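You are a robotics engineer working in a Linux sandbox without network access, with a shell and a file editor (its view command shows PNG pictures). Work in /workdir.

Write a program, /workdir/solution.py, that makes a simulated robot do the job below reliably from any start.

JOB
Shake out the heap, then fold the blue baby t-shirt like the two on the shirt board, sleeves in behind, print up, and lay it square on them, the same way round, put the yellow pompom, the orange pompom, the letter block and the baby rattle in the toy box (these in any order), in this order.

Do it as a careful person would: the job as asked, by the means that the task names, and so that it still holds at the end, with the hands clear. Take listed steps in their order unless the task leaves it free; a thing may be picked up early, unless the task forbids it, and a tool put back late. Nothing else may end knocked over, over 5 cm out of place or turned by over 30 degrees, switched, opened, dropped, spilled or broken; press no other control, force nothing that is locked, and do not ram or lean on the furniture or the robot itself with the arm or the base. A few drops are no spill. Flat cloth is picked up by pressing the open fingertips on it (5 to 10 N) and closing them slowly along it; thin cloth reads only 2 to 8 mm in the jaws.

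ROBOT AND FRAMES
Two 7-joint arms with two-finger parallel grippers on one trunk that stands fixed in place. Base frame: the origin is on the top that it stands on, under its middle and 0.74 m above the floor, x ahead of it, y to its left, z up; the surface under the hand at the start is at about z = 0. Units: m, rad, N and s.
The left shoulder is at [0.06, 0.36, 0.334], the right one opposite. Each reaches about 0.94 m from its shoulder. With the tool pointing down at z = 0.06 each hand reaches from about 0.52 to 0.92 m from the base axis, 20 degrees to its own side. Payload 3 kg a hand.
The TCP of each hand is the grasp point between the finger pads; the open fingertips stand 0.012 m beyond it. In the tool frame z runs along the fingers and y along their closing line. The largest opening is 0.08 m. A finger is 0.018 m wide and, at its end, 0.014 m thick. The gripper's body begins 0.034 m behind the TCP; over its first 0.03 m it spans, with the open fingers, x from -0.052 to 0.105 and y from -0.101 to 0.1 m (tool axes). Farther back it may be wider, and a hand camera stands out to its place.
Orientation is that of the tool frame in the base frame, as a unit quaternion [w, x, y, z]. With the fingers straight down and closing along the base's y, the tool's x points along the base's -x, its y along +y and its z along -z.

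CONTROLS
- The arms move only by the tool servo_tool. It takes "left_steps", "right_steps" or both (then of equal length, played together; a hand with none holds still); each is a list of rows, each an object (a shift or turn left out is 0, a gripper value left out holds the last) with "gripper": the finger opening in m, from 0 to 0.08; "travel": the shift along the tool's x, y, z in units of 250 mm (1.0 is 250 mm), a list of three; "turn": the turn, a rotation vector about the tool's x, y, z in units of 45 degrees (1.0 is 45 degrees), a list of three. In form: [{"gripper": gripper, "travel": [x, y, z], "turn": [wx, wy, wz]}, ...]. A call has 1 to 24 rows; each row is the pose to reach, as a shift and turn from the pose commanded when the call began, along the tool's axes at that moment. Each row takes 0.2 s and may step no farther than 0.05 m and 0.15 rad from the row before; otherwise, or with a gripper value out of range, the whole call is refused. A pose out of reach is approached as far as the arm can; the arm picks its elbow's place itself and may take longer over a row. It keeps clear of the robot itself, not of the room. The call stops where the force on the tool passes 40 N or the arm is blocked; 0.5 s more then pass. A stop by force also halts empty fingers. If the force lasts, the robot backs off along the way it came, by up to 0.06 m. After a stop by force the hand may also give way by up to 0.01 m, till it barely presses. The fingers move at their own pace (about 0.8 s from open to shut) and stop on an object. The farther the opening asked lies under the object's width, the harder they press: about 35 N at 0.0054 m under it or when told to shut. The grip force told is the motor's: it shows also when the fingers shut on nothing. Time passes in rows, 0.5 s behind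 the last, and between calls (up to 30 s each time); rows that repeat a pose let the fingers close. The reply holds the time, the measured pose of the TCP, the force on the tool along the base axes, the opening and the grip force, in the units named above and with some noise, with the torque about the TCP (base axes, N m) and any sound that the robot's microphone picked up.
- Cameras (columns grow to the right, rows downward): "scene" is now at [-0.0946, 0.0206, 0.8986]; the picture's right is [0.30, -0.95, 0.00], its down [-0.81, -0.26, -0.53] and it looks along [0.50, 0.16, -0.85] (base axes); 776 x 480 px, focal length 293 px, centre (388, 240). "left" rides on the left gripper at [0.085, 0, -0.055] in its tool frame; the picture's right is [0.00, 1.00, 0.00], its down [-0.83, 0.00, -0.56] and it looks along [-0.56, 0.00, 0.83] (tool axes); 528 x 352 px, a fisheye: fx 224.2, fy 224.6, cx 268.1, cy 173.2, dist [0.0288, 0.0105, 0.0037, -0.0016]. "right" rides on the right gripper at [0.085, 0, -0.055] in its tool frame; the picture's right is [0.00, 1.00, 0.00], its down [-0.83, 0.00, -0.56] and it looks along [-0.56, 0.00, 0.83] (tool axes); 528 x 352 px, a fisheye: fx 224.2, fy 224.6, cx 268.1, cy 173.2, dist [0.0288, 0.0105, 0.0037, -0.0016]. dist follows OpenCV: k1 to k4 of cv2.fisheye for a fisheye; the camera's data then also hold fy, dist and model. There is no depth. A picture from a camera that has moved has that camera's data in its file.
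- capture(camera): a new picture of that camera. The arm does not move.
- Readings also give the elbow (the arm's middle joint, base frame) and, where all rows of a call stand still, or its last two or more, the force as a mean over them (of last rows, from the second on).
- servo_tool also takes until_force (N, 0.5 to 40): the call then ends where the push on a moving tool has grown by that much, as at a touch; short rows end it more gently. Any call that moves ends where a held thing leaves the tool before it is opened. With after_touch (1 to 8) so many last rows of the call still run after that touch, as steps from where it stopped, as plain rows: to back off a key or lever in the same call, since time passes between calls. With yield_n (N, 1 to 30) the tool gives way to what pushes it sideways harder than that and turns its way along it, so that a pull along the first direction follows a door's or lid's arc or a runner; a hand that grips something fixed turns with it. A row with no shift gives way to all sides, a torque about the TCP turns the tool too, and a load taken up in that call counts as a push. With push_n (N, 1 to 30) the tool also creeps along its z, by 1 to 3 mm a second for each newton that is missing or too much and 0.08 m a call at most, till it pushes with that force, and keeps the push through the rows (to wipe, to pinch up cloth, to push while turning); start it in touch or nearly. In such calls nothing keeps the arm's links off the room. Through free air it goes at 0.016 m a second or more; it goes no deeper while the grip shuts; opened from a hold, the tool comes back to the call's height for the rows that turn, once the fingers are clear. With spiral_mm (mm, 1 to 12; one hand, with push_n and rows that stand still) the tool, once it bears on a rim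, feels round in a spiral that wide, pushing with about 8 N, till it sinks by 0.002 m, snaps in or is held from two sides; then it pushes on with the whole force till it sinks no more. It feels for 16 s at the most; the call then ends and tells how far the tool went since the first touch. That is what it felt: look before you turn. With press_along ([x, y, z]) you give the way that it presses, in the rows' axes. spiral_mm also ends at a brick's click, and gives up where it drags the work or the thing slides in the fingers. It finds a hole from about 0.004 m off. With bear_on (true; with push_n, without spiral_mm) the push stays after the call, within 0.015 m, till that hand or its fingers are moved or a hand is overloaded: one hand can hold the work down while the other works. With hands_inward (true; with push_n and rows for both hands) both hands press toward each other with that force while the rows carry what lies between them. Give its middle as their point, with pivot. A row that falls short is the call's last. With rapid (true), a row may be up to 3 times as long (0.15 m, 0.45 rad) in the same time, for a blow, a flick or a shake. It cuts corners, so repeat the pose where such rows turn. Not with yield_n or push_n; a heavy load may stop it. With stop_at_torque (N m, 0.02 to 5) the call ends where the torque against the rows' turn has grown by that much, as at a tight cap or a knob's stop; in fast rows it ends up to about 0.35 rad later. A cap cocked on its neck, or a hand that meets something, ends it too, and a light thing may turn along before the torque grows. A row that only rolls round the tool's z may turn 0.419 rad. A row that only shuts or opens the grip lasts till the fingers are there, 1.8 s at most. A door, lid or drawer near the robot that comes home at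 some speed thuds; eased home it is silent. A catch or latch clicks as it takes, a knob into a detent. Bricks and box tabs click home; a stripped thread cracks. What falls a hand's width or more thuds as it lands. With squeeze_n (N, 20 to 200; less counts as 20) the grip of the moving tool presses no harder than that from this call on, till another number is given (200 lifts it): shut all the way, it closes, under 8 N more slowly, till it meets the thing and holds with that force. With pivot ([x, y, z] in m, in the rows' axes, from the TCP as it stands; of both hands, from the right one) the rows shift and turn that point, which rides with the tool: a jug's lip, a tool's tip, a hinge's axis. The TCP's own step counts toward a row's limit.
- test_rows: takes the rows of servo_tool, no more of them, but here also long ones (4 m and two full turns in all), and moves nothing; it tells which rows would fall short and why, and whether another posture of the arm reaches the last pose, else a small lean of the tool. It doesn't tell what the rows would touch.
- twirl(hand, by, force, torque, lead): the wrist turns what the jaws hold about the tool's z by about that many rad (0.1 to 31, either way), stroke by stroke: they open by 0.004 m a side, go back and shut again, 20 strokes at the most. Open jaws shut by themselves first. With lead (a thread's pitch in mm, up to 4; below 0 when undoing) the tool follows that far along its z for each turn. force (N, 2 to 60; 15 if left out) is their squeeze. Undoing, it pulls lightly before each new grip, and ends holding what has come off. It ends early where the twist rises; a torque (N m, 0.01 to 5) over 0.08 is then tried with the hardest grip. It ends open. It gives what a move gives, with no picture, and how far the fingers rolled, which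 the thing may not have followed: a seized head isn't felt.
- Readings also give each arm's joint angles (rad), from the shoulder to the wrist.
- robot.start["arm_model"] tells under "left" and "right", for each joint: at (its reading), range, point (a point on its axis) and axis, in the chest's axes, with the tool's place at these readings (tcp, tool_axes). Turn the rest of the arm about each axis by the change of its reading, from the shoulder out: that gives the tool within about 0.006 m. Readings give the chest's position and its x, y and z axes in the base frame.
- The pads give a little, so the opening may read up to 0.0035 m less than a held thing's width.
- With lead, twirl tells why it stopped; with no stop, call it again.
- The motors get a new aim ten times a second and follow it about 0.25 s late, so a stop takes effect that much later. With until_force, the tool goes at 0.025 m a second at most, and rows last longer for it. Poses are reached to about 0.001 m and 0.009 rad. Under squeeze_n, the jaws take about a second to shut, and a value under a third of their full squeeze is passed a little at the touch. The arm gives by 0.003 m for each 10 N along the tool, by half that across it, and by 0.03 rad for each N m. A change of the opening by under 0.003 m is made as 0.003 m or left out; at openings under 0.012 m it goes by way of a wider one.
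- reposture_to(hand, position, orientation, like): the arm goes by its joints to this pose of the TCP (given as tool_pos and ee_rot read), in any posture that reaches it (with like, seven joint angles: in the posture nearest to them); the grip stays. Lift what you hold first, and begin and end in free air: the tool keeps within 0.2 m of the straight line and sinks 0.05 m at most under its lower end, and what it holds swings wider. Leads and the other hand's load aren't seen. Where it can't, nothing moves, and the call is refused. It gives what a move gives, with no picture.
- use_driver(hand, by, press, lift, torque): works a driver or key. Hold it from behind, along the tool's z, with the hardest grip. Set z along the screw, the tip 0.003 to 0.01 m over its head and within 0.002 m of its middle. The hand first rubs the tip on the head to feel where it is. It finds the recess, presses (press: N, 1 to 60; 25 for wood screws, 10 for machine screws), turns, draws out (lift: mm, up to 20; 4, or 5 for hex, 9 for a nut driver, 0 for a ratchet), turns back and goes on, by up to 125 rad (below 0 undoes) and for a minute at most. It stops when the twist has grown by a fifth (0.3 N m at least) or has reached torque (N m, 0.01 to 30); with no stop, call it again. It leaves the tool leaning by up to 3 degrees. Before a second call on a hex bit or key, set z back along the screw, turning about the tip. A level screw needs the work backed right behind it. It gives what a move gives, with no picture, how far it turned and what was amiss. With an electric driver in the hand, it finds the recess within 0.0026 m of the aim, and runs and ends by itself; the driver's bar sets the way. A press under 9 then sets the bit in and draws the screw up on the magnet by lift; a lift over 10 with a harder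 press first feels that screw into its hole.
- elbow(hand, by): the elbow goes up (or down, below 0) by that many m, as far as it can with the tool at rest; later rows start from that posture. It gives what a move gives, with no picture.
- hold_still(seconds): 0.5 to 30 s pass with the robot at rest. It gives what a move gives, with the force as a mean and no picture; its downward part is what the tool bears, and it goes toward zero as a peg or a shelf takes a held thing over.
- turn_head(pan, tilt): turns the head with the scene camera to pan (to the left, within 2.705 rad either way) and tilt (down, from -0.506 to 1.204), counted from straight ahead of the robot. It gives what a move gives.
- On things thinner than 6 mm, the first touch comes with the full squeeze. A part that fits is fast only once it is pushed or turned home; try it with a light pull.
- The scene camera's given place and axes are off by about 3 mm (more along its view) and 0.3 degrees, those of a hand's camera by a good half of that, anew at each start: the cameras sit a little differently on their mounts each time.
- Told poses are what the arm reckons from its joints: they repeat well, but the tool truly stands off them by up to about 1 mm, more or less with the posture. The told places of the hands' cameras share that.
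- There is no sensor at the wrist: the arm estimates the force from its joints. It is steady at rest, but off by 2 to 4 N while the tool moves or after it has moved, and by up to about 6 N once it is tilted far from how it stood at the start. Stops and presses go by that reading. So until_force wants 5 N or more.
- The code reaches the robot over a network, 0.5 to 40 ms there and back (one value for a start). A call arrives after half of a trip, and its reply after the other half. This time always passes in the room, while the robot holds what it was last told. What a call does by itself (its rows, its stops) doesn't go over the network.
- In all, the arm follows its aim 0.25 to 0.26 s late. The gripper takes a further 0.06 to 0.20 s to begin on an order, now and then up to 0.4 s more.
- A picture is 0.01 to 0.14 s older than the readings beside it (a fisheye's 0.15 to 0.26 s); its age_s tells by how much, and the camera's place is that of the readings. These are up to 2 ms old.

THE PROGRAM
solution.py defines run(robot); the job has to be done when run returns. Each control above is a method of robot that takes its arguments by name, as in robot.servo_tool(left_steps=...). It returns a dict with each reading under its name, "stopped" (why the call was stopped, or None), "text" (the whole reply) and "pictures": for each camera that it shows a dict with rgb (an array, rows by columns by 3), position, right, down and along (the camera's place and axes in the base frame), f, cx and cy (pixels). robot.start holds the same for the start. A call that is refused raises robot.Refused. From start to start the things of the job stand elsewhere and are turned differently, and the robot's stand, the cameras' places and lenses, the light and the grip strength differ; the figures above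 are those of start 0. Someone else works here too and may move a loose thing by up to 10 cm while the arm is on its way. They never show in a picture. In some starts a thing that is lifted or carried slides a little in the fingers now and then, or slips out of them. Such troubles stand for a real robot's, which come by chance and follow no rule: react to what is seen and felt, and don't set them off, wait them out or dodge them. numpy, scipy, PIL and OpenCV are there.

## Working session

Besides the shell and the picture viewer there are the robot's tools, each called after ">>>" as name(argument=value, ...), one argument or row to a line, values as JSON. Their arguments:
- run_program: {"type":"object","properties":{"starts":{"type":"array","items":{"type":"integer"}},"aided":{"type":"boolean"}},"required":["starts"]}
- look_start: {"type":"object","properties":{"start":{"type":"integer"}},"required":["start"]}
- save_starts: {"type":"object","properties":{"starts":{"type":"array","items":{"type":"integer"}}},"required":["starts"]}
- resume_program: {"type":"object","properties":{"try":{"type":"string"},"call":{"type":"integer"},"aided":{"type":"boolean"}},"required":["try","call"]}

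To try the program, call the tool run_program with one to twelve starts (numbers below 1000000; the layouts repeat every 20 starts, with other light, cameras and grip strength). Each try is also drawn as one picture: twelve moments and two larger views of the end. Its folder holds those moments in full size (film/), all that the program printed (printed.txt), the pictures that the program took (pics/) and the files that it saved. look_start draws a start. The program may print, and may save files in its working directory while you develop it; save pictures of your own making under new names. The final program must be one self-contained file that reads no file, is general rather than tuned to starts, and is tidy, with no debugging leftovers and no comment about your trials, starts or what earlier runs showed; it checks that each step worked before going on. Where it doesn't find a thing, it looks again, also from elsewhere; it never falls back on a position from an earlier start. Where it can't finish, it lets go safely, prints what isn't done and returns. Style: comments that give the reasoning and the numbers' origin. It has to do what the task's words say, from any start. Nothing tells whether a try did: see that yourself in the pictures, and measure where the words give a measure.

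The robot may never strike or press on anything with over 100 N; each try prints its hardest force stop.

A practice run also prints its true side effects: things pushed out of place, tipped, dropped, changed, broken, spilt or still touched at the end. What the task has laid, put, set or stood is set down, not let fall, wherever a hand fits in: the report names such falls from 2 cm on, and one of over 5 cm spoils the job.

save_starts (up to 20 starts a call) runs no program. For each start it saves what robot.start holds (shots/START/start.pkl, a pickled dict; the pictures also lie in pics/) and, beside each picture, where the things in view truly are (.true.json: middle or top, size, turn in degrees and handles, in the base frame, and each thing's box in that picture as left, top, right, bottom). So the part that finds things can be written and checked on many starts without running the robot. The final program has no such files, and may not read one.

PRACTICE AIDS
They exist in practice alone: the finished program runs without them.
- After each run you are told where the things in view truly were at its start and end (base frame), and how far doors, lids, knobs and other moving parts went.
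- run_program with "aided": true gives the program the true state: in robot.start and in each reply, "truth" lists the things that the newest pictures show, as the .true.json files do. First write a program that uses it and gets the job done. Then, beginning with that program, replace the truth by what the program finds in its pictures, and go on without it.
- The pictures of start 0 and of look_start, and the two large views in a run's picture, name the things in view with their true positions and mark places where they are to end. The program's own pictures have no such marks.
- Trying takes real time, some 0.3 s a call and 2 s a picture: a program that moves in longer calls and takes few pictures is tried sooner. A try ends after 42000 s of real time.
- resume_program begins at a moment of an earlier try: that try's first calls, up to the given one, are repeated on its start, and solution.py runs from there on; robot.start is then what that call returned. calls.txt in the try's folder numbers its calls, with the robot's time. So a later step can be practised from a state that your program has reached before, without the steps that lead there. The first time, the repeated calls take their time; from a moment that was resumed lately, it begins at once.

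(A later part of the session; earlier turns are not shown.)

```bash
cd /workdir && cat src/55*.py
```

```text
# ---------------------------------------------------------------- the shirt's shape

# The shirt's own axes: the first runs from the hem to the collar, the second across. The outline
# was measured on the shirt lying flat: hem, side, armpit, sleeve, shoulder, neck.
HALF_SHIRT = np.array([(0, 0), (0, 0.128), (0.192, 0.130), (0.181, 0.180), (0.249, 0.215), (0.304, 0.117),
                       (0.341, 0.048), (0.331, 0.028), (0.328, 0)])
SHIRT = Outline(np.vstack([HALF_SHIRT, HALF_SHIRT[-2:0:-1] * (1, -1)]))
SHIRT_LENGTH, PRINT_AT = 0.341, np.array([0.22, 0])
# Folded, it has the fold at one end and the collar at the other.
BUNDLE = Outline([(-0.089, -0.078), (0.073, -0.085), (0.089, -0.048), (0.078, 0), (0.089, 0.048), (0.073, 0.085), (-0.089, 0.078)])

BITE = 0.022            # a pinch takes in this much cloth from the edge

# The strip is about as wide as the pile; folds close up 0.01 inside these creases. It tapers a
# little, so that the lower half hides under the upper.
SIDE_CREASE = np.array([(0, 0.083), (0.32, 0.092)])
SIDE_GRIPS = np.array([(0.232, 0.206 - BITE), (0.022, 0.128 - BITE)])     # the sleeve and the hem's corner
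# The cross fold leaves the upper half as long as the pile, after its bend has taken up some 0.01.
# Its grips lie far out on the shoulders, where they hold the folded-in sleeves too.
CROSS_CREASE = np.array([(0.158, 0), (0.158, 1)])
CROSS_GRIPS = np.array([(0.305, 0.066), (0.305, -0.066)])


class Hold:
    """Two points by which the shirt hangs open, because it lies to one side of their line."""

    def __init__(self, *grips):
        self.grips = np.array(grips)
        line = Place(self.grips.mean(0), bearing(self.grips[1] - self.grips[0]) + np.pi / 2)
        if line.own((SHIRT_LENGTH / 2, 0))[0] > 0:
            line.heading += np.pi
        ahead, aside = line.own(SHIRT.points).T
        self.out, self.drop = line.heading, -ahead.min()
        near = (ahead > -0.06) & (np.abs(aside) < length(self.grips[1] - self.grips[0]) / 2 + 0.035)
        self.edge, self.half = Outline(SHIRT.polygon, near), aside[near] > 0

    def find(self, places, blob):
        """A place of the shirt at which its own edge shows round both points, or None."""
        # Pleats may have drawn this edge a few cm toward the rest of the shirt. With three quarters
        # of the shirt open, an edge that is off the outline is only wavy.
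        for place in places + [self.edge.settle(place, blob, within=0.04) for place in places[:1]]:
            shown = self.edge.shown(place, blob)
            least = 0 if blob.area > 0.075 and place is places[0] else 0.5 if self is HEM else 0.4
            if (min(shown[self.half].mean(), shown[~self.half].mean()) >= least
                    and beyond(blob.polygon, place.world(self.grips)).max() < 0.012):
                return place
        return None


# Hung from the shoulders, the shirt lands with open sleeves; hung from the hem, with a smooth body. The holds
# by a side serve to bring those two free.
HEM, SHOULDERS = Hold((BITE, 0.112), (BITE, -0.112)), Hold((0.288, 0.105), (0.288, -0.105))
HOLDS = [HEM, SHOULDERS, Hold(*SIDE_GRIPS), Hold(*SIDE_GRIPS * (1, -1))]
# The two corners that lie farthest apart; the half with the shoulders hangs lower.
DIAGONAL = Hold((0.02, -0.11), (0.235, 0.19))


def print_is_up(place, blob):
    # A flap may cover most of the duck; its head alone is some 80 cells.
    return (length(place.own(GRID[blob.view.duck() & blob.hull().mask]) - PRINT_AT) < 0.045).sum() > 25


def lies_flat(place, blob):
    """Nothing sticks out and the body lies open.

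    The sleeves go inside, so they may be curled, as long as one that is tucked under stays outside the crease.
    """
    missing, rim = beyond(blob.polygon, place.world(SHIRT.points)), place.own(blob.rim)
    along, across = np.abs(SHIRT.points).T
    body, collar, sleeves = (along < 0.16) | (across < 0.11), along > 0.31, rim[rim[:, 0] > 0.16, 1]
    return (SHIRT.shown(place, blob)[body].mean() > 0.7 and beyond(SHIRT.polygon, rim).max() < 0.025
            and missing[body].max() < 0.024 and missing[collar].max() < 0.02 and min(sleeves.max(), -sleeves.min()) > 0.148)


def span(place, blob, first=-1.0, last=1.0):
    """The least and greatest own coordinates of a blob, within a stretch along its first axis."""
    own = place.own(blob.points)
    own = own[(own[:, 0] > first) & (own[:, 0] < last)]
    if not len(own):
        raise Setback('the shirt is not where it was left')
    return np.percentile(own, [0.3, 99.7], axis=0)


def folds(place):
    """The grips and creases of all folds of a shirt that lies flat at a place."""
    return [(place.world(CROSS_GRIPS), place.world(CROSS_CREASE)),
            *((place.world([grip * (1, side)]), place.world(SIDE_CREASE * (1, side))) for side in (1, -1) for grip in SIDE_GRIPS)]


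def mirrored(points, crease):
    line = Place(crease[0], bearing(crease[1] - crease[0]))
    return line.world(line.own(points) * (1, -1))


# ---------------------------------------------------------------- planning for two hands

PINCH_OPENING = 0.04    # so the outer finger lands beside the cloth and sweeps the edge up
PINCH_HEIGHT = FINGERTIP + 0.003
LAY_HEIGHT = FINGERTIP + 0.008      # laid cloth is let go just over its two layers
DRAG = 0.025            # laid cloth is drawn on by this much, which pulls it straight
WIPE = 0.03             # the opened jaws go on by this much, which lays the held edge down
# Leaning the hands makes room between the arms. In a pinch both fingertips have to stay level.
PINCH_LEANS = np.array([0, 0.12, -0.12, 0.24, -0.24, 0.32, -0.32])
FREE_LEANS = np.vstack([(0, 0), *(lean * unit(np.arange(8) * np.pi / 4) for lean in (0.2, 0.4))])
MOST_CROSSING = 1.8     # beyond this the arms would have to cross
ROUND_COST = 0.05 ** 2  # what it is worth to be spared taking the shirt up once more


def crossing(points):
    """How far the line from the right hand to the left is turned from that of the shoulders."""
    return wrap(bearing(points[0] - points[1]) - np.pi / 2)


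def left_first(points):
    return points if points[0, 1] > points[1, 1] else points[::-1]


def points_of(poses):
    return np.array([poses[hand].at for hand in HANDS])


def astride(pose, out, opening=PINCH_OPENING):
    """The open hand's pose for a pinch: its inner finger stands where the shut jaws will."""
    return pose.but(at=pose.at + unit(out) * opening / 2, grip=opening)


class Planner:
    """Chooses poses and places by their cost: 0 with room to spare, else the squares of the lacking gaps.

    Pairs of points list the left hand's first. With `shifts`, a cost is given for each shift of the whole.
    """

    def __init__(self, desk):
        self.desk = desk

    def crowding(self, hand, pose, shifts):
        """The cost of one pose. The limits of the arms are set on the safe side, those of the room are not."""
        at = pose.at + shifts
        gap = np.minimum(hand_room(self.desk.room, pose, shifts), self.desk.room(at, pose.z - FINGERTIP) - 0.01)
        return (9 * lack(gap, 0.014) + strain(hand, at + WRIST * pose.lean, pose.z) + 0.0005 * pose.lean @ pose.lean
                + 0.01 * lack(WRIST_RANGE - 0.1, np.abs(wrap(pose.facing - wrist_middle(hand, at)))))

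    def leaning(self, stages, leans, shifts):
        """The cost of both hands' poses in some stages, at their best leans, and the best few pairs of leans."""
        cost = 0
        for poses in stages:
            own = [np.stack([self.crowding(hand, poses[hand].but(lean=lean), shifts) for lean in leans], -1) for hand in HANDS]
            left, right = (poses[hand].at + shifts[..., None, :] + WRIST * leans for hand in HANDS)
            cost = (cost + own[0][..., :, None] + own[1][..., None, :] + jostling(left[..., :, None, :], right[..., None, :, :])
                    + 0.002 * lack(0.6, abs(crossing(points_of(poses)))))
        ranks = cost.reshape(-1, len(leans) ** 2).min(0).argsort()[:8]
        return cost.min((-1, -2)), [dict(zip(HANDS, leans[list(divmod(rank, len(leans)))])) for rank in ranks]

    def pinch(self, points, out, shifts=np.zeros(2), ground=0.0, then=()):
        """The cost of a pinch at an edge that faces `out`, and its best few pairs of poses.

        The cameras are turned outward. `then` lists the points and heights to which the hands go on.
        """
        facing = out + np.pi / 2 * np.sign(wrap(bearing(points[0] - points[1]) - out))
        poses = {hand: Pose(at, ground + PINCH_HEIGHT, facing + turn) for hand, at, turn in zip(HANDS, points, (np.pi, 0))}
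        stages = [each(poses, lambda pose: astride(pose, out))]
        stages += [{hand: poses[hand].but(at=at, z=z) for hand, at in zip(HANDS, later)} for later, z in then]
        cost, ranks = self.leaning(stages, np.outer(PINCH_LEANS, unit(facing)), shifts)
        return cost, [{hand: poses[hand].but(lean=leans[hand]) for hand in HANDS} for leans in ranks]

    def carried(self, poses, points, z, shifts=np.zeros(2)):
        """The cost and the poses of two hands that have gone to other points, turning with their line."""
        turn = crossing(points) - crossing(points_of(poses))
        poses = {hand: Pose(at, z, poses[hand].facing + turn) for hand, at in zip(HANDS, points)}
        cost, ranks = self.leaning([poses], FREE_LEANS, shifts)
        return cost, {hand: poses[hand].but(lean=ranks[0][hand]) for hand in HANDS}

    def takings(self, place, hold, shifts=np.zeros(2)):
        """The ways to take a hold, as cost, pairs of poses and which hand has which point of the shirt."""
        return [(*self.pinch(place.world(grips), place.heading + hold.out, shifts), grips)
                for grips in (hold.grips, hold.grips[::-1]) if abs(crossing(place.world(grips))) < MOST_CROSSING]

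    def taking(self, place, hold, shifts):
        return np.min([taking[0] for taking in self.takings(place, hold, shifts)], 0)

    def fold(self, grips, crease, shifts=np.zeros(2)):
        """The cost, the best few poses and the outward bearing for carrying points over a crease.

        One point is taken by the right hand, which reaches both sides of the shirt.
        """
        out = bearing(grips[0] - mirrored(grips[0], crease))
        if len(grips) == 1:
            poses = [Pose(grips[0], PINCH_HEIGHT, facing, lean=lean * unit(facing))
                     for facing in (out - np.pi / 2, out + np.pi / 2) for lean in PINCH_LEANS]
            costs = np.array([self.crowding('right', astride(pose, out), shifts) for pose in poses])
            return costs.min(0), [{'right': poses[k]} for k in costs.reshape(len(poses), -1).min(1).argsort()[:8]], out
        ways = [self.pinch(points, out, shifts, then=[(mirrored(points, crease), 2 * PINCH_HEIGHT)])
                for points in (grips, grips[::-1]) if abs(crossing(points)) < MOST_CROSSING]
        return np.min([way[0] for way in ways], 0), min(ways, key=lambda way: way[0].min())[1], out

    def overlap(self, points, shifts, wanted):
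        return lack(self.desk.room(points + shifts[..., None, :], 0.002).min(-1), wanted)

    def landings(self, hold, grips, poses, up=None):
        """Where to lay a held shirt, best first, as cost, place, the hands' last points and their way.

        If it will lie print down, which `up` (how it lay) tells, it has to be easy to fold there; else to take again.
        """
        xs, ys = np.arange(0.34, 0.56, 0.02), self.desk.lane + np.arange(-0.18, 0.05, 0.01)
        middles, found = np.stack(np.meshgrid(xs, ys), -1).reshape(-1, 2), []
        following = HEM if hold is SHOULDERS else SHOULDERS
        for flip, heading in itertools.product((False, True), np.radians(np.arange(0, 360, 10))):
            place, face = Place(-SHIRT_LENGTH / 2 * unit(heading), heading), -1 if flip else 1
            ends, way = place.world(grips * (1, face)), unit(heading + face * hold.out)
            if abs(crossing(ends)) > MOST_CROSSING:
                continue
            lies = [place]
            if hold is DIAGONAL:
                # It isn't known which hand has the sleeve, so the mirror image is as likely.
                lies.append(Place(mirrored(place.at, ends.mean(0) + np.outer((0, 1), way)), 2 * bearing(way) - heading))
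            cost = 0
            for lie in lies:
                cloth = lie.world(SHIRT.points[::3])
                cloth = cloth[(cloth - ends[0]) @ way < 0.03]
                cost += (self.overlap(cloth, middles, 0.015) + self.overlap(cloth, middles - DRAG * way, 0.005)
                         + 0.001 * self.overlap(cloth, middles, 0.1)) / len(lies)
                if flip == up:
                    cost += sum(self.fold(*fold, middles)[0] for fold in folds(lie)) + 0.2 * self.taking(lie, following, middles)
                else:
                    cost += (ROUND_COST + self.taking(lie, following, middles)) / len(lies)
            cost += self.carried(poses, ends - (hold.drop + 2 * DRAG) * way, hold.drop + 0.1, middles)[0]
            cost += self.carried(poses, ends, LAY_HEIGHT, middles)[0]
            best = middles[cost.argmin()]
            found.append((cost.min(), Place(place.at + best, heading), ends + best, way))
        return sorted(found, key=lambda landing: landing[0])

    def spread(self, poses, middle, line, apart, z):
        return self.carried(poses, middle + np.outer((0.5, -0.5), apart * unit(line + np.pi / 2)), z)[1]

    def laying(self, poses, ends, way, drop):
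        """The hands' paths from a hold to hanging behind the landing, and from there down onto it."""
        start, height = points_of(poses), drop + 0.11
        first, last, apart = crossing(start), crossing(ends), length(start[0] - start[1])
        # The edge that stands in the jaws comes to lie 0.012 farther on than they are.
        here, there = start.mean(0), ends.mean(0) - 0.012 * way
        behind = there - (drop + 2 * DRAG) * way
        # The hands keep their distance while their line turns, so the cloth stays spread.
        lifting = [(here + t * (behind - here), first + t * (last - first), height)
                   for t in np.linspace(0, 1, 2 + int(abs(last - first) / 0.4))]
        # Going down as fast as ahead lays the cloth without drawing it; the last stretch draws it straight.
        laying = [(behind, last, drop + 0.035), (there - DRAG * way, last, LAY_HEIGHT + 0.02), (there, last, LAY_HEIGHT)]
        stages = [each(poses, lambda pose: pose.but(z=max(pose.z, 0.08)))]
        stages += [self.spread(poses, middle, line, apart, z) for middle, line, z in lifting + laying]
        return [{hand: [stage[hand] for stage in part] for hand in HANDS} for part in (stages[:-3], stages[-3:])]
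```

```bash
cd /workdir && cat src/60*.py
```

```text
# ---------------------------------------------------------------- handling the shirt

ROUNDS, FOLDINGS = 12, 4    # the shirt is taken up this often at most to get it flat, and folded this often


def edge_near(on_cloth, at, out, bite, slide):
    """A point near `at` that lies `bite` inside an edge facing `out`; it may slide along that edge."""
    runs, found = np.arange(-0.09, 0.05, 0.002), []
    for aside in np.arange(-slide, slide + 0.001, 0.005):
        ray = Place(at, out).world(np.column_stack([runs, np.full(len(runs), aside)]))
        # The middle half of a finger has to be on the cloth.
        inside = np.all([on_cloth(ray + side * unit(out + np.pi / 2)) for side in (-0.004, 0.004)], 0)
        last = len(runs) - 1 - inside[::-1].argmax()
        if 8 <= last < len(runs) - 1 and inside[last - 8:last].all():
            # The edge of a corner that is tucked under falls back faster than this allows for.
            found.append((runs[last] - 0.7 * abs(aside), ray[last] - bite * unit(out)))
    if not found:
        raise Setback('the edge of the shirt is no longer where it was seen')
    return max(found, key=lambda option: option[0])[1]


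def descent(pose, out):
    """The open hand's way down to a pinch."""
    return [astride(pose, out).raised(pose.z + 0.125), astride(pose, out)]


def arcs(poses, crease, layers):
    """The paths of pinched cloth over a crease to its mirror image, flat enough to leave it slack."""
    goals = {}
    for hand, pose in poses.items():
        end = mirrored(pose.at, crease)
        middle, rise = (pose.at + end) / 2, np.clip(0.4 * length(end - pose.at), 0.04, 0.09)
        # Each layer of the shirt lies about 0.005 thick.
        low = FINGERTIP + 0.005 * (layers + 1)
        goals[hand] = [pose.but(at=middle + (pose.at - middle) * np.cos(t), z=pose.z + (low - pose.z) * t / np.pi + rise * np.sin(t))
                       for t in np.linspace(0, np.pi, 7)[1:]]
    return goals


class Shirt:
    """Everything that is done to the blue shirt."""

    def __init__(self, rig, desk):
        self.rig, self.desk, self.plan = rig, desk, Planner(desk)
        self.holding, self.shaken, self.stretches = set(), False, 0

    # ---- looking

    def seen_by(self, cameras, z=0.004):
        blob = TopView([self.rig.picture(camera) for camera in cameras], z).shirt()
        if blob is None:
            raise Setback('the shirt is not in view')
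        return blob

    def look(self):
        """The shirt from the head, with the arms out of the way; failing that, from a hand."""
        self.rig.park()
        try:
            return self.seen_by(['scene'])
        except Setback:
            self.rig.move({'left': Pose((0.3, 0.2), 0.45, -0.5), 'right': Pose((0.3, -0.3), 0.45, 0)}, rest=1)
            return self.seen_by(HANDS)

    def look_closely(self, middle, z):
        """The whole shirt from the right hand's camera, which is better aligned than the head's."""
        for higher in (0, 0.04):
            self.rig.aim_for({'right': overhead('right', middle, self.desk.ground(middle) + z + higher)}, rest=1)
            blob = self.seen_by(['right'], self.desk.ground(middle) + 0.008)
            if blob.whole and length(blob.centre - middle) < 0.06:
                return blob
            middle = blob.centre
        raise Setback('the shirt is not where it was left')

    # ---- handling cloth

    def can(self, goals):
        """Whether the hands have room all along their paths, and the arms can follow."""
        poses = itertools.chain(*self.rig.paths(goals, 0.03, 0.3).values())
        return all(hand_room(self.desk.room, pose) > -0.003 for pose in poses) and self.rig.reaches(goals)

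    def pinch(self, blob, poses, out, ground=0.0, bite=BITE, slide=0.03):
        """Pinch the edge of the cloth at one or two poses, which were planned on `blob`.

        A last look from just above puts them right; the correction is given back as a function of points.
        """
        opening = max(PINCH_OPENING, bite + 0.018)
        self.rig.move(each(poses, lambda pose: astride(pose, out, opening).raised(ground + 0.14)), rest=1)
        near = self.seen_by(poses, ground + 0.004)
        known = Outline(blob.polygon - blob.centre)
        shift = known.settle(Place(blob.centre, 0), near)
        if np.mean(np.abs(beyond(known.polygon, shift.own(near.rim))) < 0.008) < 0.6:
            shift = Place(blob.centre, 0)

        def corrected(points):
            return shift.world(points - blob.centre)

        def on_cloth(points):
            return np.where(near.view.sees(points), beyond(near.polygon, points), beyond(known.polygon, shift.own(points))) < 0

        out += shift.heading
        poses = each(poses, lambda pose: pose.but(at=edge_near(on_cloth, corrected(pose.at), out, bite, slide),
                                                  facing=pose.facing + shift.heading))
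        if any(hand_room(self.desk.room, astride(pose, out, opening)) < -0.005 for pose in poses.values()):
            raise Setback('there is no room for the hand at the edge of the shirt')
        self.rig.move(each(poses, lambda pose: astride(pose, out, opening).raised(ground + 0.045)))
        self.rig.feel_down(each(poses, lambda pose: astride(pose, out, opening).raised(ground + 0.006)))
        # Pressed, even the folded shirt is only 0.007 thick; a hand that stops much higher has met something else.
        if any(self.rig.pose(hand).z > ground + FINGERTIP + 0.018 for hand in poses):
            raise Setback('a hand did not get down to the cloth')
        # The hand follows the closing jaws so that the inner finger stands still and drags nothing.
        paths = {}
        for hand in poses:
            start = self.rig.pose(hand)
            paths[hand] = [start.but(at=start.at - unit(out) * t * opening / 2, grip=(1 - t) * opening)
                           for t in (0, 0, 0.2, 0.4, 0.6, 0.8, 1)]
        self.holding |= set(poses)
        self.rig.play(paths, push_n=7)
        # Easing off the desk keeps the last squeeze from wedging the fingers against it.
        self.rig.play({hand: [self.rig.pose(hand).but(z=self.rig.pose(hand).z + 0.002, grip=0)] for hand in poses})
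        self.check_hold()
        return {hand: pose.but(z=self.rig.pose(hand).z, grip=0) for hand, pose in poses.items()}, corrected

    def check_hold(self):
        # Empty jaws read 0; the thinnest hold reads 0.0015.
        if any(self.rig.opening(hand) < 0.0007 for hand in self.holding):
            raise Setback('the cloth is not in the jaws')

    def carry(self, goals, **options):
        self.rig.move(goals, **options)
        self.check_hold()

    def release(self, hands, way=np.zeros(2), room=None):
        """Let go, and wipe the edge that stood in the jaws down along `way`, as far as there is room."""
        self.rig.grip({hand: self.rig.opening(hand) + 0.014 for hand in hands})
        self.holding -= set(hands)
        room, goals = room or self.desk.room, {}
        for hand in hands:
            pose, runs = self.rig.pose(hand), np.linspace(0, WIPE, 7)[:, None] * way
            # The leading finger ends 0.025 ahead of the TCP.
            free = (hand_room(room, pose, runs) > 0.002) & (room(pose.at + runs + 0.025 * way, pose.z - FINGERTIP) > 0.004)
            pose = pose.but(at=pose.at + runs[max(np.cumprod(free).sum() - 1, 0)])
            goals[hand] = [pose, pose, pose.but(z=pose.z + 0.04), pose.but(z=pose.z + 0.09, grip=PINCH_OPENING)]
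        self.rig.aim_for(goals, step=0.03)

    def shake(self, times):
        """Jerk the hands down and up by 0.08, as fast as rows go."""
        paths = {}
        for hand in self.holding:
            pose = self.rig.pose(hand)
            paths[hand] = [pose.but(z=pose.z - 0.08), pose] * times + [pose]
        self.rig.play(paths, rapid=True)
        self.check_hold()

    def put_down(self):
        """After a setback: free the hands, laying what still hangs in them down along the lane."""
        held = [hand for hand in self.holding if self.rig.opening(hand) > 0.0007 and self.rig.pose(hand).z > 0.1][:1]
        free = [hand for hand in HANDS if hand not in held]
        self.holding = set()
        self.rig.grip(dict.fromkeys(free, PINCH_OPENING))
        self.rig.park(free)
        for hand in held:
            pose, facing = self.rig.pose(hand), -0.6 if hand == 'left' else 0.6
            self.rig.aim_for({hand: [pose.but(z=0.45, lean=(0, 0)), Pose((0.53, self.desk.lane), 0.45, facing),
                                     Pose((0.3, self.desk.lane), 0.06, facing)]})
            self.release([hand])

    # ---- shaking out

    def pinch_tip(self, hand, blob, merit, bite=BITE):
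        """Pinch the shirt at the best point of its rim that the hand has room for."""
        tried = []
        for point in blob.rim[np.argsort(-merit(blob.rim))]:
            if any(length(point - other) < 0.025 for other in tried):
                continue
            tried.append(point)
            out = bearing(point - blob.points[length(blob.points - point) < 0.045].mean(0))
            at = point - bite * unit(out)
            ground = self.desk.ground(at)
            pose = Pose(at, ground + PINCH_HEIGHT, facing_for(hand, at, out, like=-0.5 if hand == 'left' else 0.4))
            start = astride(pose, out)
            if (hand_room(self.desk.room, start) > 0.004 and self.desk.room(start.at, ground + 0.005) > -0.004
                    and self.can({hand: [*descent(pose, out), pose]})):
                return self.pinch(blob, {hand: pose}, out, ground, bite, slide=0.015)[0][hand]
        raise Setback('no edge of the shirt can be reached')

    def loosen(self, blob):
        """Lift the heap by its rim, shake it and draw it toward the robot: a corner trails farthest."""
        lane = self.desk.lane
        hand, facing = ('left', -0.6) if length(blob.centre - SHOULDER['left']) < 0.72 else ('right', 0.4)
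        self.rig.move({hand: Pose(blob.centre - 0.02 * unit(facing), 0.28, facing, PINCH_OPENING)}, rest=1)
        blob = self.seen_by([hand], self.desk.ground(blob.centre) + 0.012)
        # A deep grip would lift the heap as a clump, so the point that stands out most is taken.
        pose = self.pinch_tip(hand, blob, lambda rim: length(rim - blob.centre), bite=0.03)
        # From corner to corner the shirt is 0.43 long.
        high = Pose((0.45, lane + 0.02), 0.53, facing)
        self.carry({hand: [pose.but(z=pose.z + 0.135), high]})
        self.shake(3)
        self.shaken = True
        near = 0.21 if hand == 'left' else 0.28
        self.carry({hand: [high.but(at=(0.53, lane), z=0.45), high.but(at=(0.53, lane), z=0.36), high.but(at=(near, lane), z=0.04)]})
        self.release([hand])

    def stretch_out(self, blob, toward):
        """Hang the shirt from the corner that lies farthest `toward`, then from that and the lowest one.

        Laid down from there it is smooth, with at most a fold along the line between the two.
        """
        lane, far = self.desk.lane, min(self.desk.wall - 0.11, 0.65)
        pose = self.pinch_tip('right', blob, lambda rim: rim @ unit(toward))
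        high, low = Pose((0.27, lane), 0.55, 0.3), Pose((far, lane), 0.05, 0)
        self.carry({'right': [pose.but(z=0.15), high]})
        self.shake(3)
        self.carry({'right': [high.but(at=(0.22, lane), z=0.44), low]})
        poses = {'left': self.pinch_tip('left', self.seen_by(['scene'], 0.008), lambda rim: -rim[:, 0]), 'right': low}
        # The left hand swings away from the right arm; then both draw apart till the cloth is taut.
        apart, middle, line = length(poses['left'].at - low.at), np.array([0.45, lane + 0.1]), 0.9
        hanging = self.plan.spread(poses, middle, line, apart - 0.02, 0.36)
        self.carry({hand: [poses[hand].but(z=0.1, at=poses[hand].at - (0.01 * (hand == 'right'), 0)), hanging[hand]] for hand in HANDS})
        poses = self.tauten(hanging, min(apart + 0.05, 0.4))
        # If this has been needed before, the best landing didn't serve, so a later one is begun with.
        self.stretches += 1
        for cost, target, ends, way in self.plan.landings(DIAGONAL, DIAGONAL.grips, poses)[3 * (self.stretches - 1):]:
            lifting, laying = self.plan.laying(poses, ends, way, DIAGONAL.drop)
            if self.can({hand: lifting[hand] + laying[hand] for hand in HANDS}):
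                note('stretch to', target.world((0.17, 0)), np.degrees(target.heading).round(), 'way', np.degrees(bearing(way)).round(), 'cost', np.sqrt(cost).round(3))
                return self.lay(poses, ends, way, DIAGONAL.drop)
        raise Setback('there is no room to lay the shirt down')

    def tauten(self, poses, most):
        """Draw the hands apart till the cloth pulls, or to the most that can lie between them."""
        line = poses['left'].at - poses['right'].at
        if most - length(line) < 0.006:
            return poses
        step, signs = unit(bearing(line)), {'left': 0.5, 'right': -0.5}
        goals = {hand: poses[hand].but(at=poses[hand].at + signs[hand] * (most - length(line)) * step) for hand in HANDS}
        slack = 0.008 if self.rig.play(self.rig.paths(goals, 0.008, 0.1), until_force=5) else 0
        self.check_hold()
        return {hand: poses[hand].but(at=self.rig.pose(hand).at - signs[hand] * slack * step) for hand in HANDS}

    # ---- laying out flat, print down

    def lay(self, poses, ends, way, drop, width=0):
        """Lift the shirt, draw out pleats till the hands are `width` apart, shake it and lay it down."""
        lifting = self.plan.laying(poses, ends, way, drop)[0]
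        self.carry(lifting)
        poses = self.tauten({hand: lifting[hand][-1] for hand in HANDS}, width)
        self.shake(2)
        self.carry(self.plan.laying(poses, ends, way, drop)[1], step=0.035)
        self.release(HANDS, way)

    def options(self, place, blob, hold):
        """The ways to take a hold and lay the shirt anew, as cost, poses and landing."""
        up, out = print_is_up(place, blob) if hold in (HEM, SHOULDERS) else None, place.heading + hold.out
        for cost, ranked, grips in self.plan.takings(place, hold):
            for poses in itertools.islice((poses for poses in ranked if self.can(each(poses, lambda pose: descent(pose, out)))), 1):
                for more, *landing in self.plan.landings(hold, grips, poses, up)[:12]:
                    yield cost + more, poses, out, *landing

    def choose(self, places, blob, handicaps):
        """The best hold that shows and that the arms can take and lay down, with its poses and landing; or None."""
        options = [(cost + handicap, hold, *rest) for hold, handicap in handicaps.items()
                   if (place := hold.find(places, blob)) for cost, *rest in self.options(place, blob, hold)]
        for cost, hold, poses, out, target, ends, way in sorted(options, key=lambda option: option[0]):
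            lifting, laying = self.plan.laying(poses, ends, way, hold.drop)
            if self.can({hand: descent(poses[hand], out) + lifting[hand] + laying[hand] for hand in HANDS}):
                note('lay_out', HOLDS.index(hold), 'to', target.world((0.17, 0)), np.degrees(target.heading).round(), 'cost', np.sqrt(cost).round(3), 'best', np.sqrt(min(o[0] for o in options)).round(3), 'crossing', np.degrees([crossing(points_of(poses)), crossing(ends)]).round())
                return hold, poses, out, ends, way
        return None

    def open_out(self):
        """Shake the shirt out and bring it to lie flat and print down where it can be folded; gives place and look."""
        taken, failed = [], []
        for _ in range(ROUNDS):
            try:
                blob = self.look()
                places = SHIRT.find(blob)
                place, flat = places[0], lies_flat(places[0], blob)
                # A fold across the shirt lets either end match the outline, so close rivals count too.
                places = [rival for rival in places if SHIRT.score(rival, blob) > 0.55 * SHIRT.score(place, blob)]
                note('open_out: area', round(blob.area, 4), 'shown', SHIRT.shown(place, blob).mean().round(2), 'flat', flat, 'up', print_is_up(place, blob), 'holds', [HOLDS.index(h) for h in HOLDS if h.find(places, blob)], 'at', place.world((0.17, 0)), np.degrees(place.heading).round())
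                if self.shaken and blob.area > 0.08 and not print_is_up(place, blob):
                    close = self.look_closely(blob.centre, 0.42)
                    settled = SHIRT.settle(place, close)
                    flat = lies_flat(settled, close)
                    note('close: flat', flat, 'area', round(close.area, 4), settled.world((0.17, 0)), np.degrees(settled.heading).round(1), 'costs', [np.sqrt(self.plan.fold(*f)[0]).round(3).item() for f in folds(settled)])
                    self.rig.park()
                    if flat and all(self.way_to_fold(*fold) for fold in folds(settled)):
                        return settled, close
                # Even folded twice the shirt covers more than this.
                heaped, choice = not self.shaken or blob.area < 0.035, None
                if not heaped and len(taken) < 5:
                    # A hold that has just left the shirt rumpled yields to the other; a failed one isn't tried again.
                    handicaps = {hold: ROUND_COST * (0.3 * (hold is HEM) + 1.5 * ([hold] == taken[-1:] and not flat))
                                 for hold in HOLDS if hold not in failed}
                    choice = self.choose(places, blob, handicaps)
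                if choice:
                    hold, poses, out, ends, way = choice
                    failed.append(hold)
                    self.lay(self.pinch(blob, poses, out)[0], ends, way, hold.drop, length(ends[0] - ends[1]))
                    taken.append(hold)
                else:
                    taken = []
                    if heaped:
                        self.loosen(blob)
                        blob = self.look()
                    self.stretch_out(blob, 0 if heaped else np.pi / 2)
                failed = []
            except Setback as setback:
                report(setback)
                self.put_down()
        raise GiveUp('the shirt could not be laid out flat')

    # ---- folding

    def way_to_fold(self, grips, crease):
        """The best poses from which the arms can carry points over a crease, or None."""
        _, ranked, out = self.plan.fold(grips, crease)
        for poses in ranked:
            over = arcs(poses, crease, 3)
            if self.can({hand: descent(pose, out) + over[hand] for hand, pose in poses.items()}):
                return poses, out
        return None

    def turn_over(self, blob, grips, crease, layers, bite, slide):
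        way = self.way_to_fold(grips, crease)
        if way is None:
            self.rig.park()
            way = self.way_to_fold(grips, crease)
        if way is None:
            raise Setback('the arms cannot make the next fold where the shirt lies')
        note('fold leans', [round(float(p.lean @ unit(p.facing)), 2) for p in way[0].values()])
        poses, corrected = self.pinch(blob, *way, bite=bite, slide=slide)
        self.carry(arcs(poses, corrected(crease), layers), step=0.03)
        self.release(list(poses), -unit(way[1]))

    def fold_side(self, place, blob, side, layers):
        """Turn a side in, first its sleeve, then its corner of the hem, then whatever still stands out."""
        stretches = [(0.17, 0.32), (0.012, 0.03)]
        if (side + 2 * LANE) % 4 == 1: stretches.reverse()  # dev
        for first, last in [*stretches, *3 * [(0.012, 0.32)], (0, 0)]:
            rim = place.own(blob.rim) * (1, side)
            over = rim[:, 1] - np.interp(rim[:, 0], *SIDE_CREASE.T)
            note('side', side, 'edges', np.array([rim[(rim[:, 0] > a) & (rim[:, 0] < a + 0.04), 1].max(initial=0) for a in np.arange(0, 0.3, 0.04)]), place.world((0.17, 0)), np.degrees(place.heading).round(1))
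            if over.max() < 0.011:
                return place, blob
            over[(rim[:, 0] < first) | (rim[:, 0] > last)] = 0
            if over.max() >= 0.011:
                bite = min(BITE, 0.55 * over.max())
                grip = (rim[over.argmax()] - (0, bite)) * (1, side)
                self.turn_over(blob, place.world([grip]), place.world(SIDE_CREASE * (1, side)), layers, bite, 0.01)
                blob = self.look_closely(place.world((SHIRT_LENGTH / 2, 0)), 0.42)
                place = SHIRT.settle(place, blob, within=0.012)
        raise Setback('a side of the shirt did not fold in straight')

    def fold(self):
        """Fold both sides in behind, then the collar down over the hem, which turns the print up; gives the middle."""
        place, blob = self.open_out()
        for layers, side in enumerate((1, -1), 2):
            place, blob = self.fold_side(place, blob, side, layers)
        hem, collar = span(place, blob)[:, 0]
        low, high = span(place, blob, collar - 0.08, collar - 0.04)[:, 1]
        note('strip', hem, collar, low, high)
        grips = [(collar - SHIRT_LENGTH + CROSS_GRIPS[0, 0], side) for side in (high - 0.014, low + 0.014)]
        crease = CROSS_CREASE + ((hem + collar - SHIRT_LENGTH) / 2, 0)
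        self.rig.park()
        self.turn_over(blob, place.world(grips), place.world(crease), 4, 0.028, 0)
        return place.world((hem + 0.075, 0))
```

```bash
cd /workdir && cat src/65*.py src/80*.py dev/w.py dev/log.py dev/x1.py
```

```text
# ---------------------------------------------------------------- onto the pile

# The left hand doesn't reach the pile, and hung from one hand for long the folded shirt falls open. So the
# right hand tows it by the middle of its fold to the far end of the pile and lifts it only for the last hop.
# It follows like a trailer whose axle is the middle of the part that still lies on the desk. By the axle's way
# to go, these are the hand's height and its lead over the axle, from the catenary of 0.15 of dragged cloth.
TO_GO, TOW_HEIGHTS, TOW_LEADS = (0, 0.06, 0.12, 0.2), (0.197, 0.14, 0.095, 0.04), (0.02, 0.05, 0.085, 0.11)
TOW_END = 0.11          # the axle stops on the pile's axis, 0.02 short of its far end
# Dragged cloth would take the top shirt along, so the hand comes down on an arc round the collar end.
# These are its distances from the last point and its heights over the pile.
HOP = np.array([(0.115, 0.151), (0.085, 0.136), (0.06, 0.116), (0.03, 0.084), (0.015, 0.062), (0, 0.027)])


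def curves(start, goal, radii):
    """The ways from one place to another by an arc, a straight and an arc, as points and headings."""
    def arc(centre, first, last, radius):
        turn = np.sign(radius) * (np.sign(radius) * (last - first) % (2 * np.pi))
        headings = first + np.linspace(0, turn, 2 + int(abs(turn) / 0.1))
        return centre - radius * unit(headings + np.pi / 2), headings

    for first, last in itertools.product((*radii, *-np.array(radii)), repeat=2):
        a, b = start.world((0, first)), goal.world((0, last))
        if length(b - a) > abs(first - last):
            line = bearing(b - a) + np.arcsin((first - last) / length(b - a))
            leaving = arc(a, start.heading, line, first)
            arriving = arc(b, leaving[1][-1], goal.heading, last)
            straight = np.linspace(leaving[0][-1], arriving[0][0], 2 + int(length(b - a) / 0.01))[1:-1]
            yield (np.vstack([leaving[0], straight, arriving[0]]),
                   np.r_[leaving[1], np.full(len(straight), leaving[1][-1]), arriving[1]])


def towing(at, z, facing):
    """A pose of the right hand; close to its own foot the arm gets down only with the tool's top leaning outward."""
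    arm = at - SHOULDER['right']
    lean = np.clip((0.31 - length(arm)) / WRIST, 0, 0.45)
    # The lean dips one end of the gripper's body, which has to stay off the cloth.
    return Pose(at, z + 0.025 * lean, facing, 0, lean * unit(bearing(arm)))


class Bundle:
    """The folded shirt as a hand's camera sees it from above."""

    def __init__(self, blob):
        self.blob, duck = blob, GRID[blob.view.duck() & blob.mask]
        if len(duck) < 100:
            raise Setback('the print of the folded shirt does not show')
        # The print lies toward the fold, away from the collar.
        sides = np.radians(cv2.minAreaRect(blob.polygon.astype(np.float32))[2]) + np.arange(4) * np.pi / 2
        place = BUNDLE.settle(Place(blob.centre, sides[(unit(sides) @ (blob.centre - duck.mean(0))).argmax()]), blob)
        low, high = span(place, blob)
        self.place, self.sides = Place(place.world((low + high) / 2), place.heading), high - low
        self.fill, self.duck = blob.area / self.sides.prod(), self.place.own(duck.mean(0))
        self.grip = np.array([BITE - self.sides[0] / 2, 0])
        note('bundle', self.place.at, np.degrees(self.place.heading).round(1), 'sides', self.sides, 'fill', round(self.fill, 2), 'duck', self.duck, len(duck))

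    def neat(self):
        """Of the pile's size, filling its rectangle and with the print in the middle; 0.025 is what the job allows."""
        return np.abs(self.sides - PILE_SIZE).max() < 0.022 and self.fill > 0.88 and abs(self.duck[1]) < 0.02

    def lies_on(self, pile):
        """Whether it lies square on the pile; the job allows edges 0.025 inside the pile's or 0.015 over them."""
        over = span(pile, self.blob) * [[-1], [1]] - PILE_SIZE / 2
        note('over', over.ravel(), 'turn', np.degrees(wrap(self.place.heading - pile.heading)).round(1))
        return -0.022 < over.min() and over.max() < 0.014 and abs(wrap(self.place.heading - pile.heading)) < 0.17


class Stacker:
    """Brings the folded shirt onto the pile with the right hand."""

    def __init__(self, shirt):
        self.shirt, self.rig, self.desk = shirt, shirt.rig, shirt.desk

    def find_pile_again(self):
        for shift in (0, 0.08, -0.06):
            self.rig.aim_for({'right': overhead('right', self.desk.pile.at + (shift, 0), 0.32 + abs(shift))}, rest=1)
            pile = find_pile([self.rig.picture('right')])
            if pile:
                # A print that lies astray on the board may suggest the wrong end for the collars.
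                return self.desk.place_pile(Place(pile.at, self.desk.pile.heading + wrap(pile.heading - self.desk.pile.heading, np.pi)))
        raise Setback('the pile of folded shirts was not found')

    def look_at(self, middle):
        for _ in range(2):
            self.rig.aim_for({'right': overhead('right', middle, self.desk.ground(middle) + 0.274)}, rest=1)
            blob = self.shirt.seen_by(['right'], self.desk.ground(middle) + 0.012)
            if blob.whole and length(blob.centre - middle) < 0.06:
                return Bundle(blob)
            middle = blob.centre
        raise Setback('the folded shirt is not where it was left')

    def hop(self, place, grip, facing):
        """The hand's poses for laying the hanging bundle at a place on the pile."""
        return [towing(place.world(grip + (back, 0)), PILE_TOP + z, facing) for back, z in HOP]

    def routes(self, bundle):
        """Ways to tow the bundle over the desk till it hangs at the far end of the pile, cheapest first.

        Each is its cost and the hand's points, heights and headings, about one row apart.
        """
        start = Place(bundle.place.world(bundle.grip + (TOW_LEADS[-1], 0)), bundle.place.heading + np.pi)
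        goal, found = Place(self.desk.pile.world((TOW_END, 0)), self.desk.pile.heading + np.pi), []
        for axles, headings in curves(start, goal, (0.12, 0.09, 0.06, 0.04)):
            steps, turns = length(np.diff(axles, axis=0)), np.abs(np.diff(headings))
            gone = np.r_[0, np.cumsum(steps)]
            to_go = np.maximum(gone[-1] - gone, TO_GO[-1] - 3 * gone)
            heights, leads = np.interp(to_go, TO_GO, TOW_HEIGHTS), np.interp(to_go, TO_GO, TOW_LEADS)
            grips = axles + leads[:, None] * unit(headings)
            # The sides of the cloth trail from the fold to 0.04 behind the axle; the hop takes it over the pile.
            sides = np.concatenate([at[:, None] + turned([(0, -0.08), (0, 0), (0, 0.08)], headings[:, None])
                                    for at in (axles + 1.2 * (grips - axles), axles, axles - 0.4 * (grips - axles))], 1)
            lifted = np.repeat(np.column_stack([heights - 0.07, 0 * heights, 0 * heights]), 3, 1)
            gaps = self.desk.room(sides, np.maximum(lifted, 0.01)).min(1)
            # Wide bends keep the bundle in shape.
            cost = lack(gaps.min(), 0.008) + 1e-6 * (turns ** 2 / (steps + 1e-6)).sum() + 1e-4 * gone[-1]
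            rows = np.r_[0, np.cumsum(np.maximum(length(np.diff(np.c_[grips, heights], axis=0)) / 0.027, turns / 0.11) + 1e-9)]
            picked = np.linspace(0, rows[-1], int(rows[-1]) + 2)
            found.append((cost, np.column_stack([np.interp(picked, rows, values) for values in (*grips.T, heights, headings)])))
        return sorted(found, key=lambda route: route[0])

    def tows(self, bundle):
        """The hand's paths from the pinch to the release, best first, and whether they end on the pile."""
        pile, found = self.desk.pile, []
        for side in (np.pi / 2, -np.pi / 2):
            if self.desk.ground(bundle.place.at):
                ways = [(0, self.hop(bundle.place, bundle.grip, bundle.place.heading + np.pi + side)[::-1])]
            else:
                ways = [(cost, [towing(row[:2], row[2], row[3] + side) for row in route]) for cost, route in self.routes(bundle)[:25]]
            for cost, poses in ways:
                poses = poses + self.hop(pile, bundle.grip, poses[-1].facing + wrap(pile.heading + np.pi + side - poses[-1].facing))
                twists = np.unwrap([wrist_turn('right', pose) for pose in poses])
                whole = np.abs(twists).max() < WRIST_RANGE + 0.2
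                if not whole:
                    # The wrist can't make all of the turn: the bundle is let go on the way and taken anew.
                    poses = [pose for pose, _ in itertools.takewhile(
                        lambda item: abs(item[1]) < WRIST_RANGE and item[0].z < 0.055, zip(poses, twists))]
                if whole or len(poses) > 8:
                    poses[0] = poses[0].but(z=self.desk.ground(bundle.place.at) + PINCH_HEIGHT)
                    cost += 9 * lack(min(hand_room(self.desk.room, pose) for pose in poses[::2]), 0.012)
                    found.append((cost + 0.03 ** 2 * (not whole), poses, whole))
        return sorted(found, key=lambda tow: tow[0])

    def tow(self, bundle):
        """Tow the bundle onto the pile, or a part of the way; gives where its middle should then be."""
        out, ground = bundle.place.heading + np.pi, self.desk.ground(bundle.place.at)
        for cost, poses, whole in self.tows(bundle)[:20]:
            if self.shirt.can({'right': descent(poses[0], out) + poses}):
                break
        else:
            raise Setback('there is no way to tow the folded shirt')
        note('tow cost', np.sqrt(cost).round(3), whole, 'path', [(self.desk.pile.own(p.at).round(2).tolist(), round(p.z, 2), round(np.degrees(wrap(p.facing - poses[-1].facing)))) for p in poses[::5]])
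        held = self.shirt.pinch(bundle.blob, {'right': poses[0]}, out, ground, slide=0)[0]['right']
        if length(held.at - poses[0].at) > 0.02:
            raise Setback('the folded shirt has been moved')
        poses = [held.but(z=held.z + 0.02), *poses[1:]]
        # The hop has a call to itself, so that the bundle hangs no longer than it must.
        for part in (poses[:-22], poses[-22:]):
            if part:
                self.shirt.carry({'right': part}, step=0.05)
                self.rig.picture('right')  # dev
        way = unit(out + poses[-1].facing - poses[0].facing)
        self.shirt.release(['right'], way, (lambda points, z: np.ones(points.shape[:-1])) if whole else None)
        return poses[-1].at + bundle.grip[0] * way

    def stack(self, middle, fussy):
        """Bring the bundle at `middle` to lie square on the pile. If `fussy`, an untidy one is a setback at once."""
        self.rig.park()
        for _ in range(5):
            self.find_pile_again()
            bundle = self.look_at(middle)
            on_pile = bundle.lies_on(self.desk.pile)
            if not bundle.neat() and (fussy or on_pile):
                raise Setback('the shirt is not folded neatly')
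            if on_pile:
                return
            try:
                middle = self.tow(bundle)
            except Setback as setback:
                report(setback)
                self.shirt.put_down()
                middle = self.shirt.look().centre
        raise Setback('the folded shirt does not come to lie square on the pile')


# ---------------------------------------------------------------- the job

def fold_and_stack(rig, desk):
    shirt = Shirt(rig, desk)
    for tries_left in range(FOLDINGS - 1, -1, -1):
        try:
            place, blob = shirt.fold_sides(shirt.open_out())
            return Stacker(shirt).stack(shirt.fold_across(place, blob), fussy=tries_left > 0)
        except Setback as setback:
            report(setback)
            shirt.put_down()
    raise GiveUp('the shirt does not lie neatly folded on the pile')


def box_toys(rig, desk):
    Toys(rig, desk).put_away()


def run(robot):
    rig = Rig(robot)
    try:
        desk = survey(rig)
    except (Setback, GiveUp) as trouble:
        print(f'Nothing is done: {trouble}.')
        return
    for step, job in ((fold_and_stack, 'the shirt'), (box_toys, 'the toys')):
        try:
            step(rig, desk)
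        except (Setback, GiveUp) as trouble:
            print(f'Not done with {job}: {trouble}.')
    with contextlib.suppress(Setback):
        rig.park()
import traceback
def run(robot):
    global ROUNDS, FOLDINGS
    ROUNDS, FOLDINGS = 8, 1
    g=Rig(robot)
    try:
        d=survey(g); note('box',d.box.at,d.box.heading,'pile',d.pile.at,d.pile.heading,'lane',d.lane)
        fold_and_stack(g,d); note('DONE')
    except Exception as e:
        note('FAILED',traceback.format_exc()[-300:] if not isinstance(e,(GiveUp,Setback)) else e)
    g.park(); g.picture('scene')


# ---- development only
import time, json, os
_LOG = open('log.txt', 'a'); _T0 = time.time()
try: LANE = int(os.getcwd().split('start')[-1])
except ValueError: LANE = 0
np.set_printoptions(precision=3, suppress=True, linewidth=200)
def note(*a): print(*a, file=_LOG, flush=True)
_call = Rig.call
_N = [0]
def _logged(self, tool, **kw):
    r = _call(self, tool, **kw); _N[0] += 1; l = self.state
    if tool == 'capture':
        note(f"   #{_N[0]} pic {kw['camera']}")
        for t in r.get('truth', []) or []:
            if 'blue' in t['name']: note('      truth', json.dumps({k: t[k] for k in t if k not in ('name', 'box')}).replace(' ', ''))
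    elif tool == 'test_rows':
        if 'every row' not in r['text']: note(f'   #{_N[0]} test:', r['text'][:230].replace('\n', ' '))
    else:
        hs = [h for h in HANDS if h + '_steps' in kw] or HANDS
        note(f"   #{_N[0]} [{time.time()-_T0:.0f}s t={l['t']:.1f}]", tool if tool != 'servo_tool' else len(kw[hs[0] + '_steps']), *[k for k in kw if 'steps' not in k],
             ' '.join(f"{h[0]}:{np.round(l[h+'_tool_pos'],3).tolist()} Fz{l[h+'_force'][2]:.0f} w{l[h+'_gripper_width']*1000:.1f} e{l[h+'_elbow'][2]:.2f}".replace(', ', ',') for h in hs), (l['stopped'] or '')[:110], 'SHORT' if 'out of reach' in r.get('text','') else '')
    return r
Rig.call = _logged
def report(s): note('SETBACK', str(s)[:300])
def two(K,place,sides,blob,drag,inset,wait):
    S,g,plan=K.shirt,K.rig,K.shirt.plan
    out=place.heading+np.pi; way=unit(out); w=sides[1]/2-inset
    grips=left_first(place.world([(BITE-sides[0]/2,w),(BITE-sides[0]/2,-w)]))
    if abs(crossing(grips))>MOST_CROSSING: grips=grips[::-1]
    for poses in plan.pinch(grips,out)[1]:
        if S.can(each(poses,lambda p:descent(p,out))): break
    else: raise Setback('no pinch')
    poses=S.pinch(blob,poses,out,slide=0)[0]; note('leans',[p.lean for p in poses.values()],[g.opening(h) for h in HANDS])
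    drop=sides[0]-BITE
    def P(u,z): return each(poses,lambda p:p.but(at=p.at+u*way,z=z))
    def go(stages,**k): S.carry({h:[s[h] for s in stages] for h in HANDS},**k)
    go([P(-drop*(1-np.cos(a))*0.8,0.018+(drop+0.04)*np.sin(a)) for a in np.radians([15,40,65,90])],step=0.03,rest=wait)
    g.picture('left'); g.picture('right')
    t=FINGERTIP+drop; u0=-drop-drag+0.02
    go([P(u0,t+0.02),P(u0+drag*0.5,t-0.005)]+[P(u0+drag*(0.5+a/np.pi)+(drop-0.02)*np.sin(a),0.027+(t-0.005-0.027)*np.cos(a)) for a in np.radians([25,45,65,90])],step=0.025)
    g.picture('left')
    S.release(HANDS,way)
    g.aim_for({'left':Pose((0.38,0.1),0.3,-0.8)})
    return look(K,place.at,place.heading)
def run(robot):
  try:
    g,d,S,K=setup(robot)
    b=look(K,np.array([0.398,-0.253]),np.radians(248.5))
    b=two(K,*b,0.03,0.016,8)
    b=two(K,*b,0.01,0.022,3)
  except Exception as e: note('FAILED',traceback.format_exc()[-600:])
```

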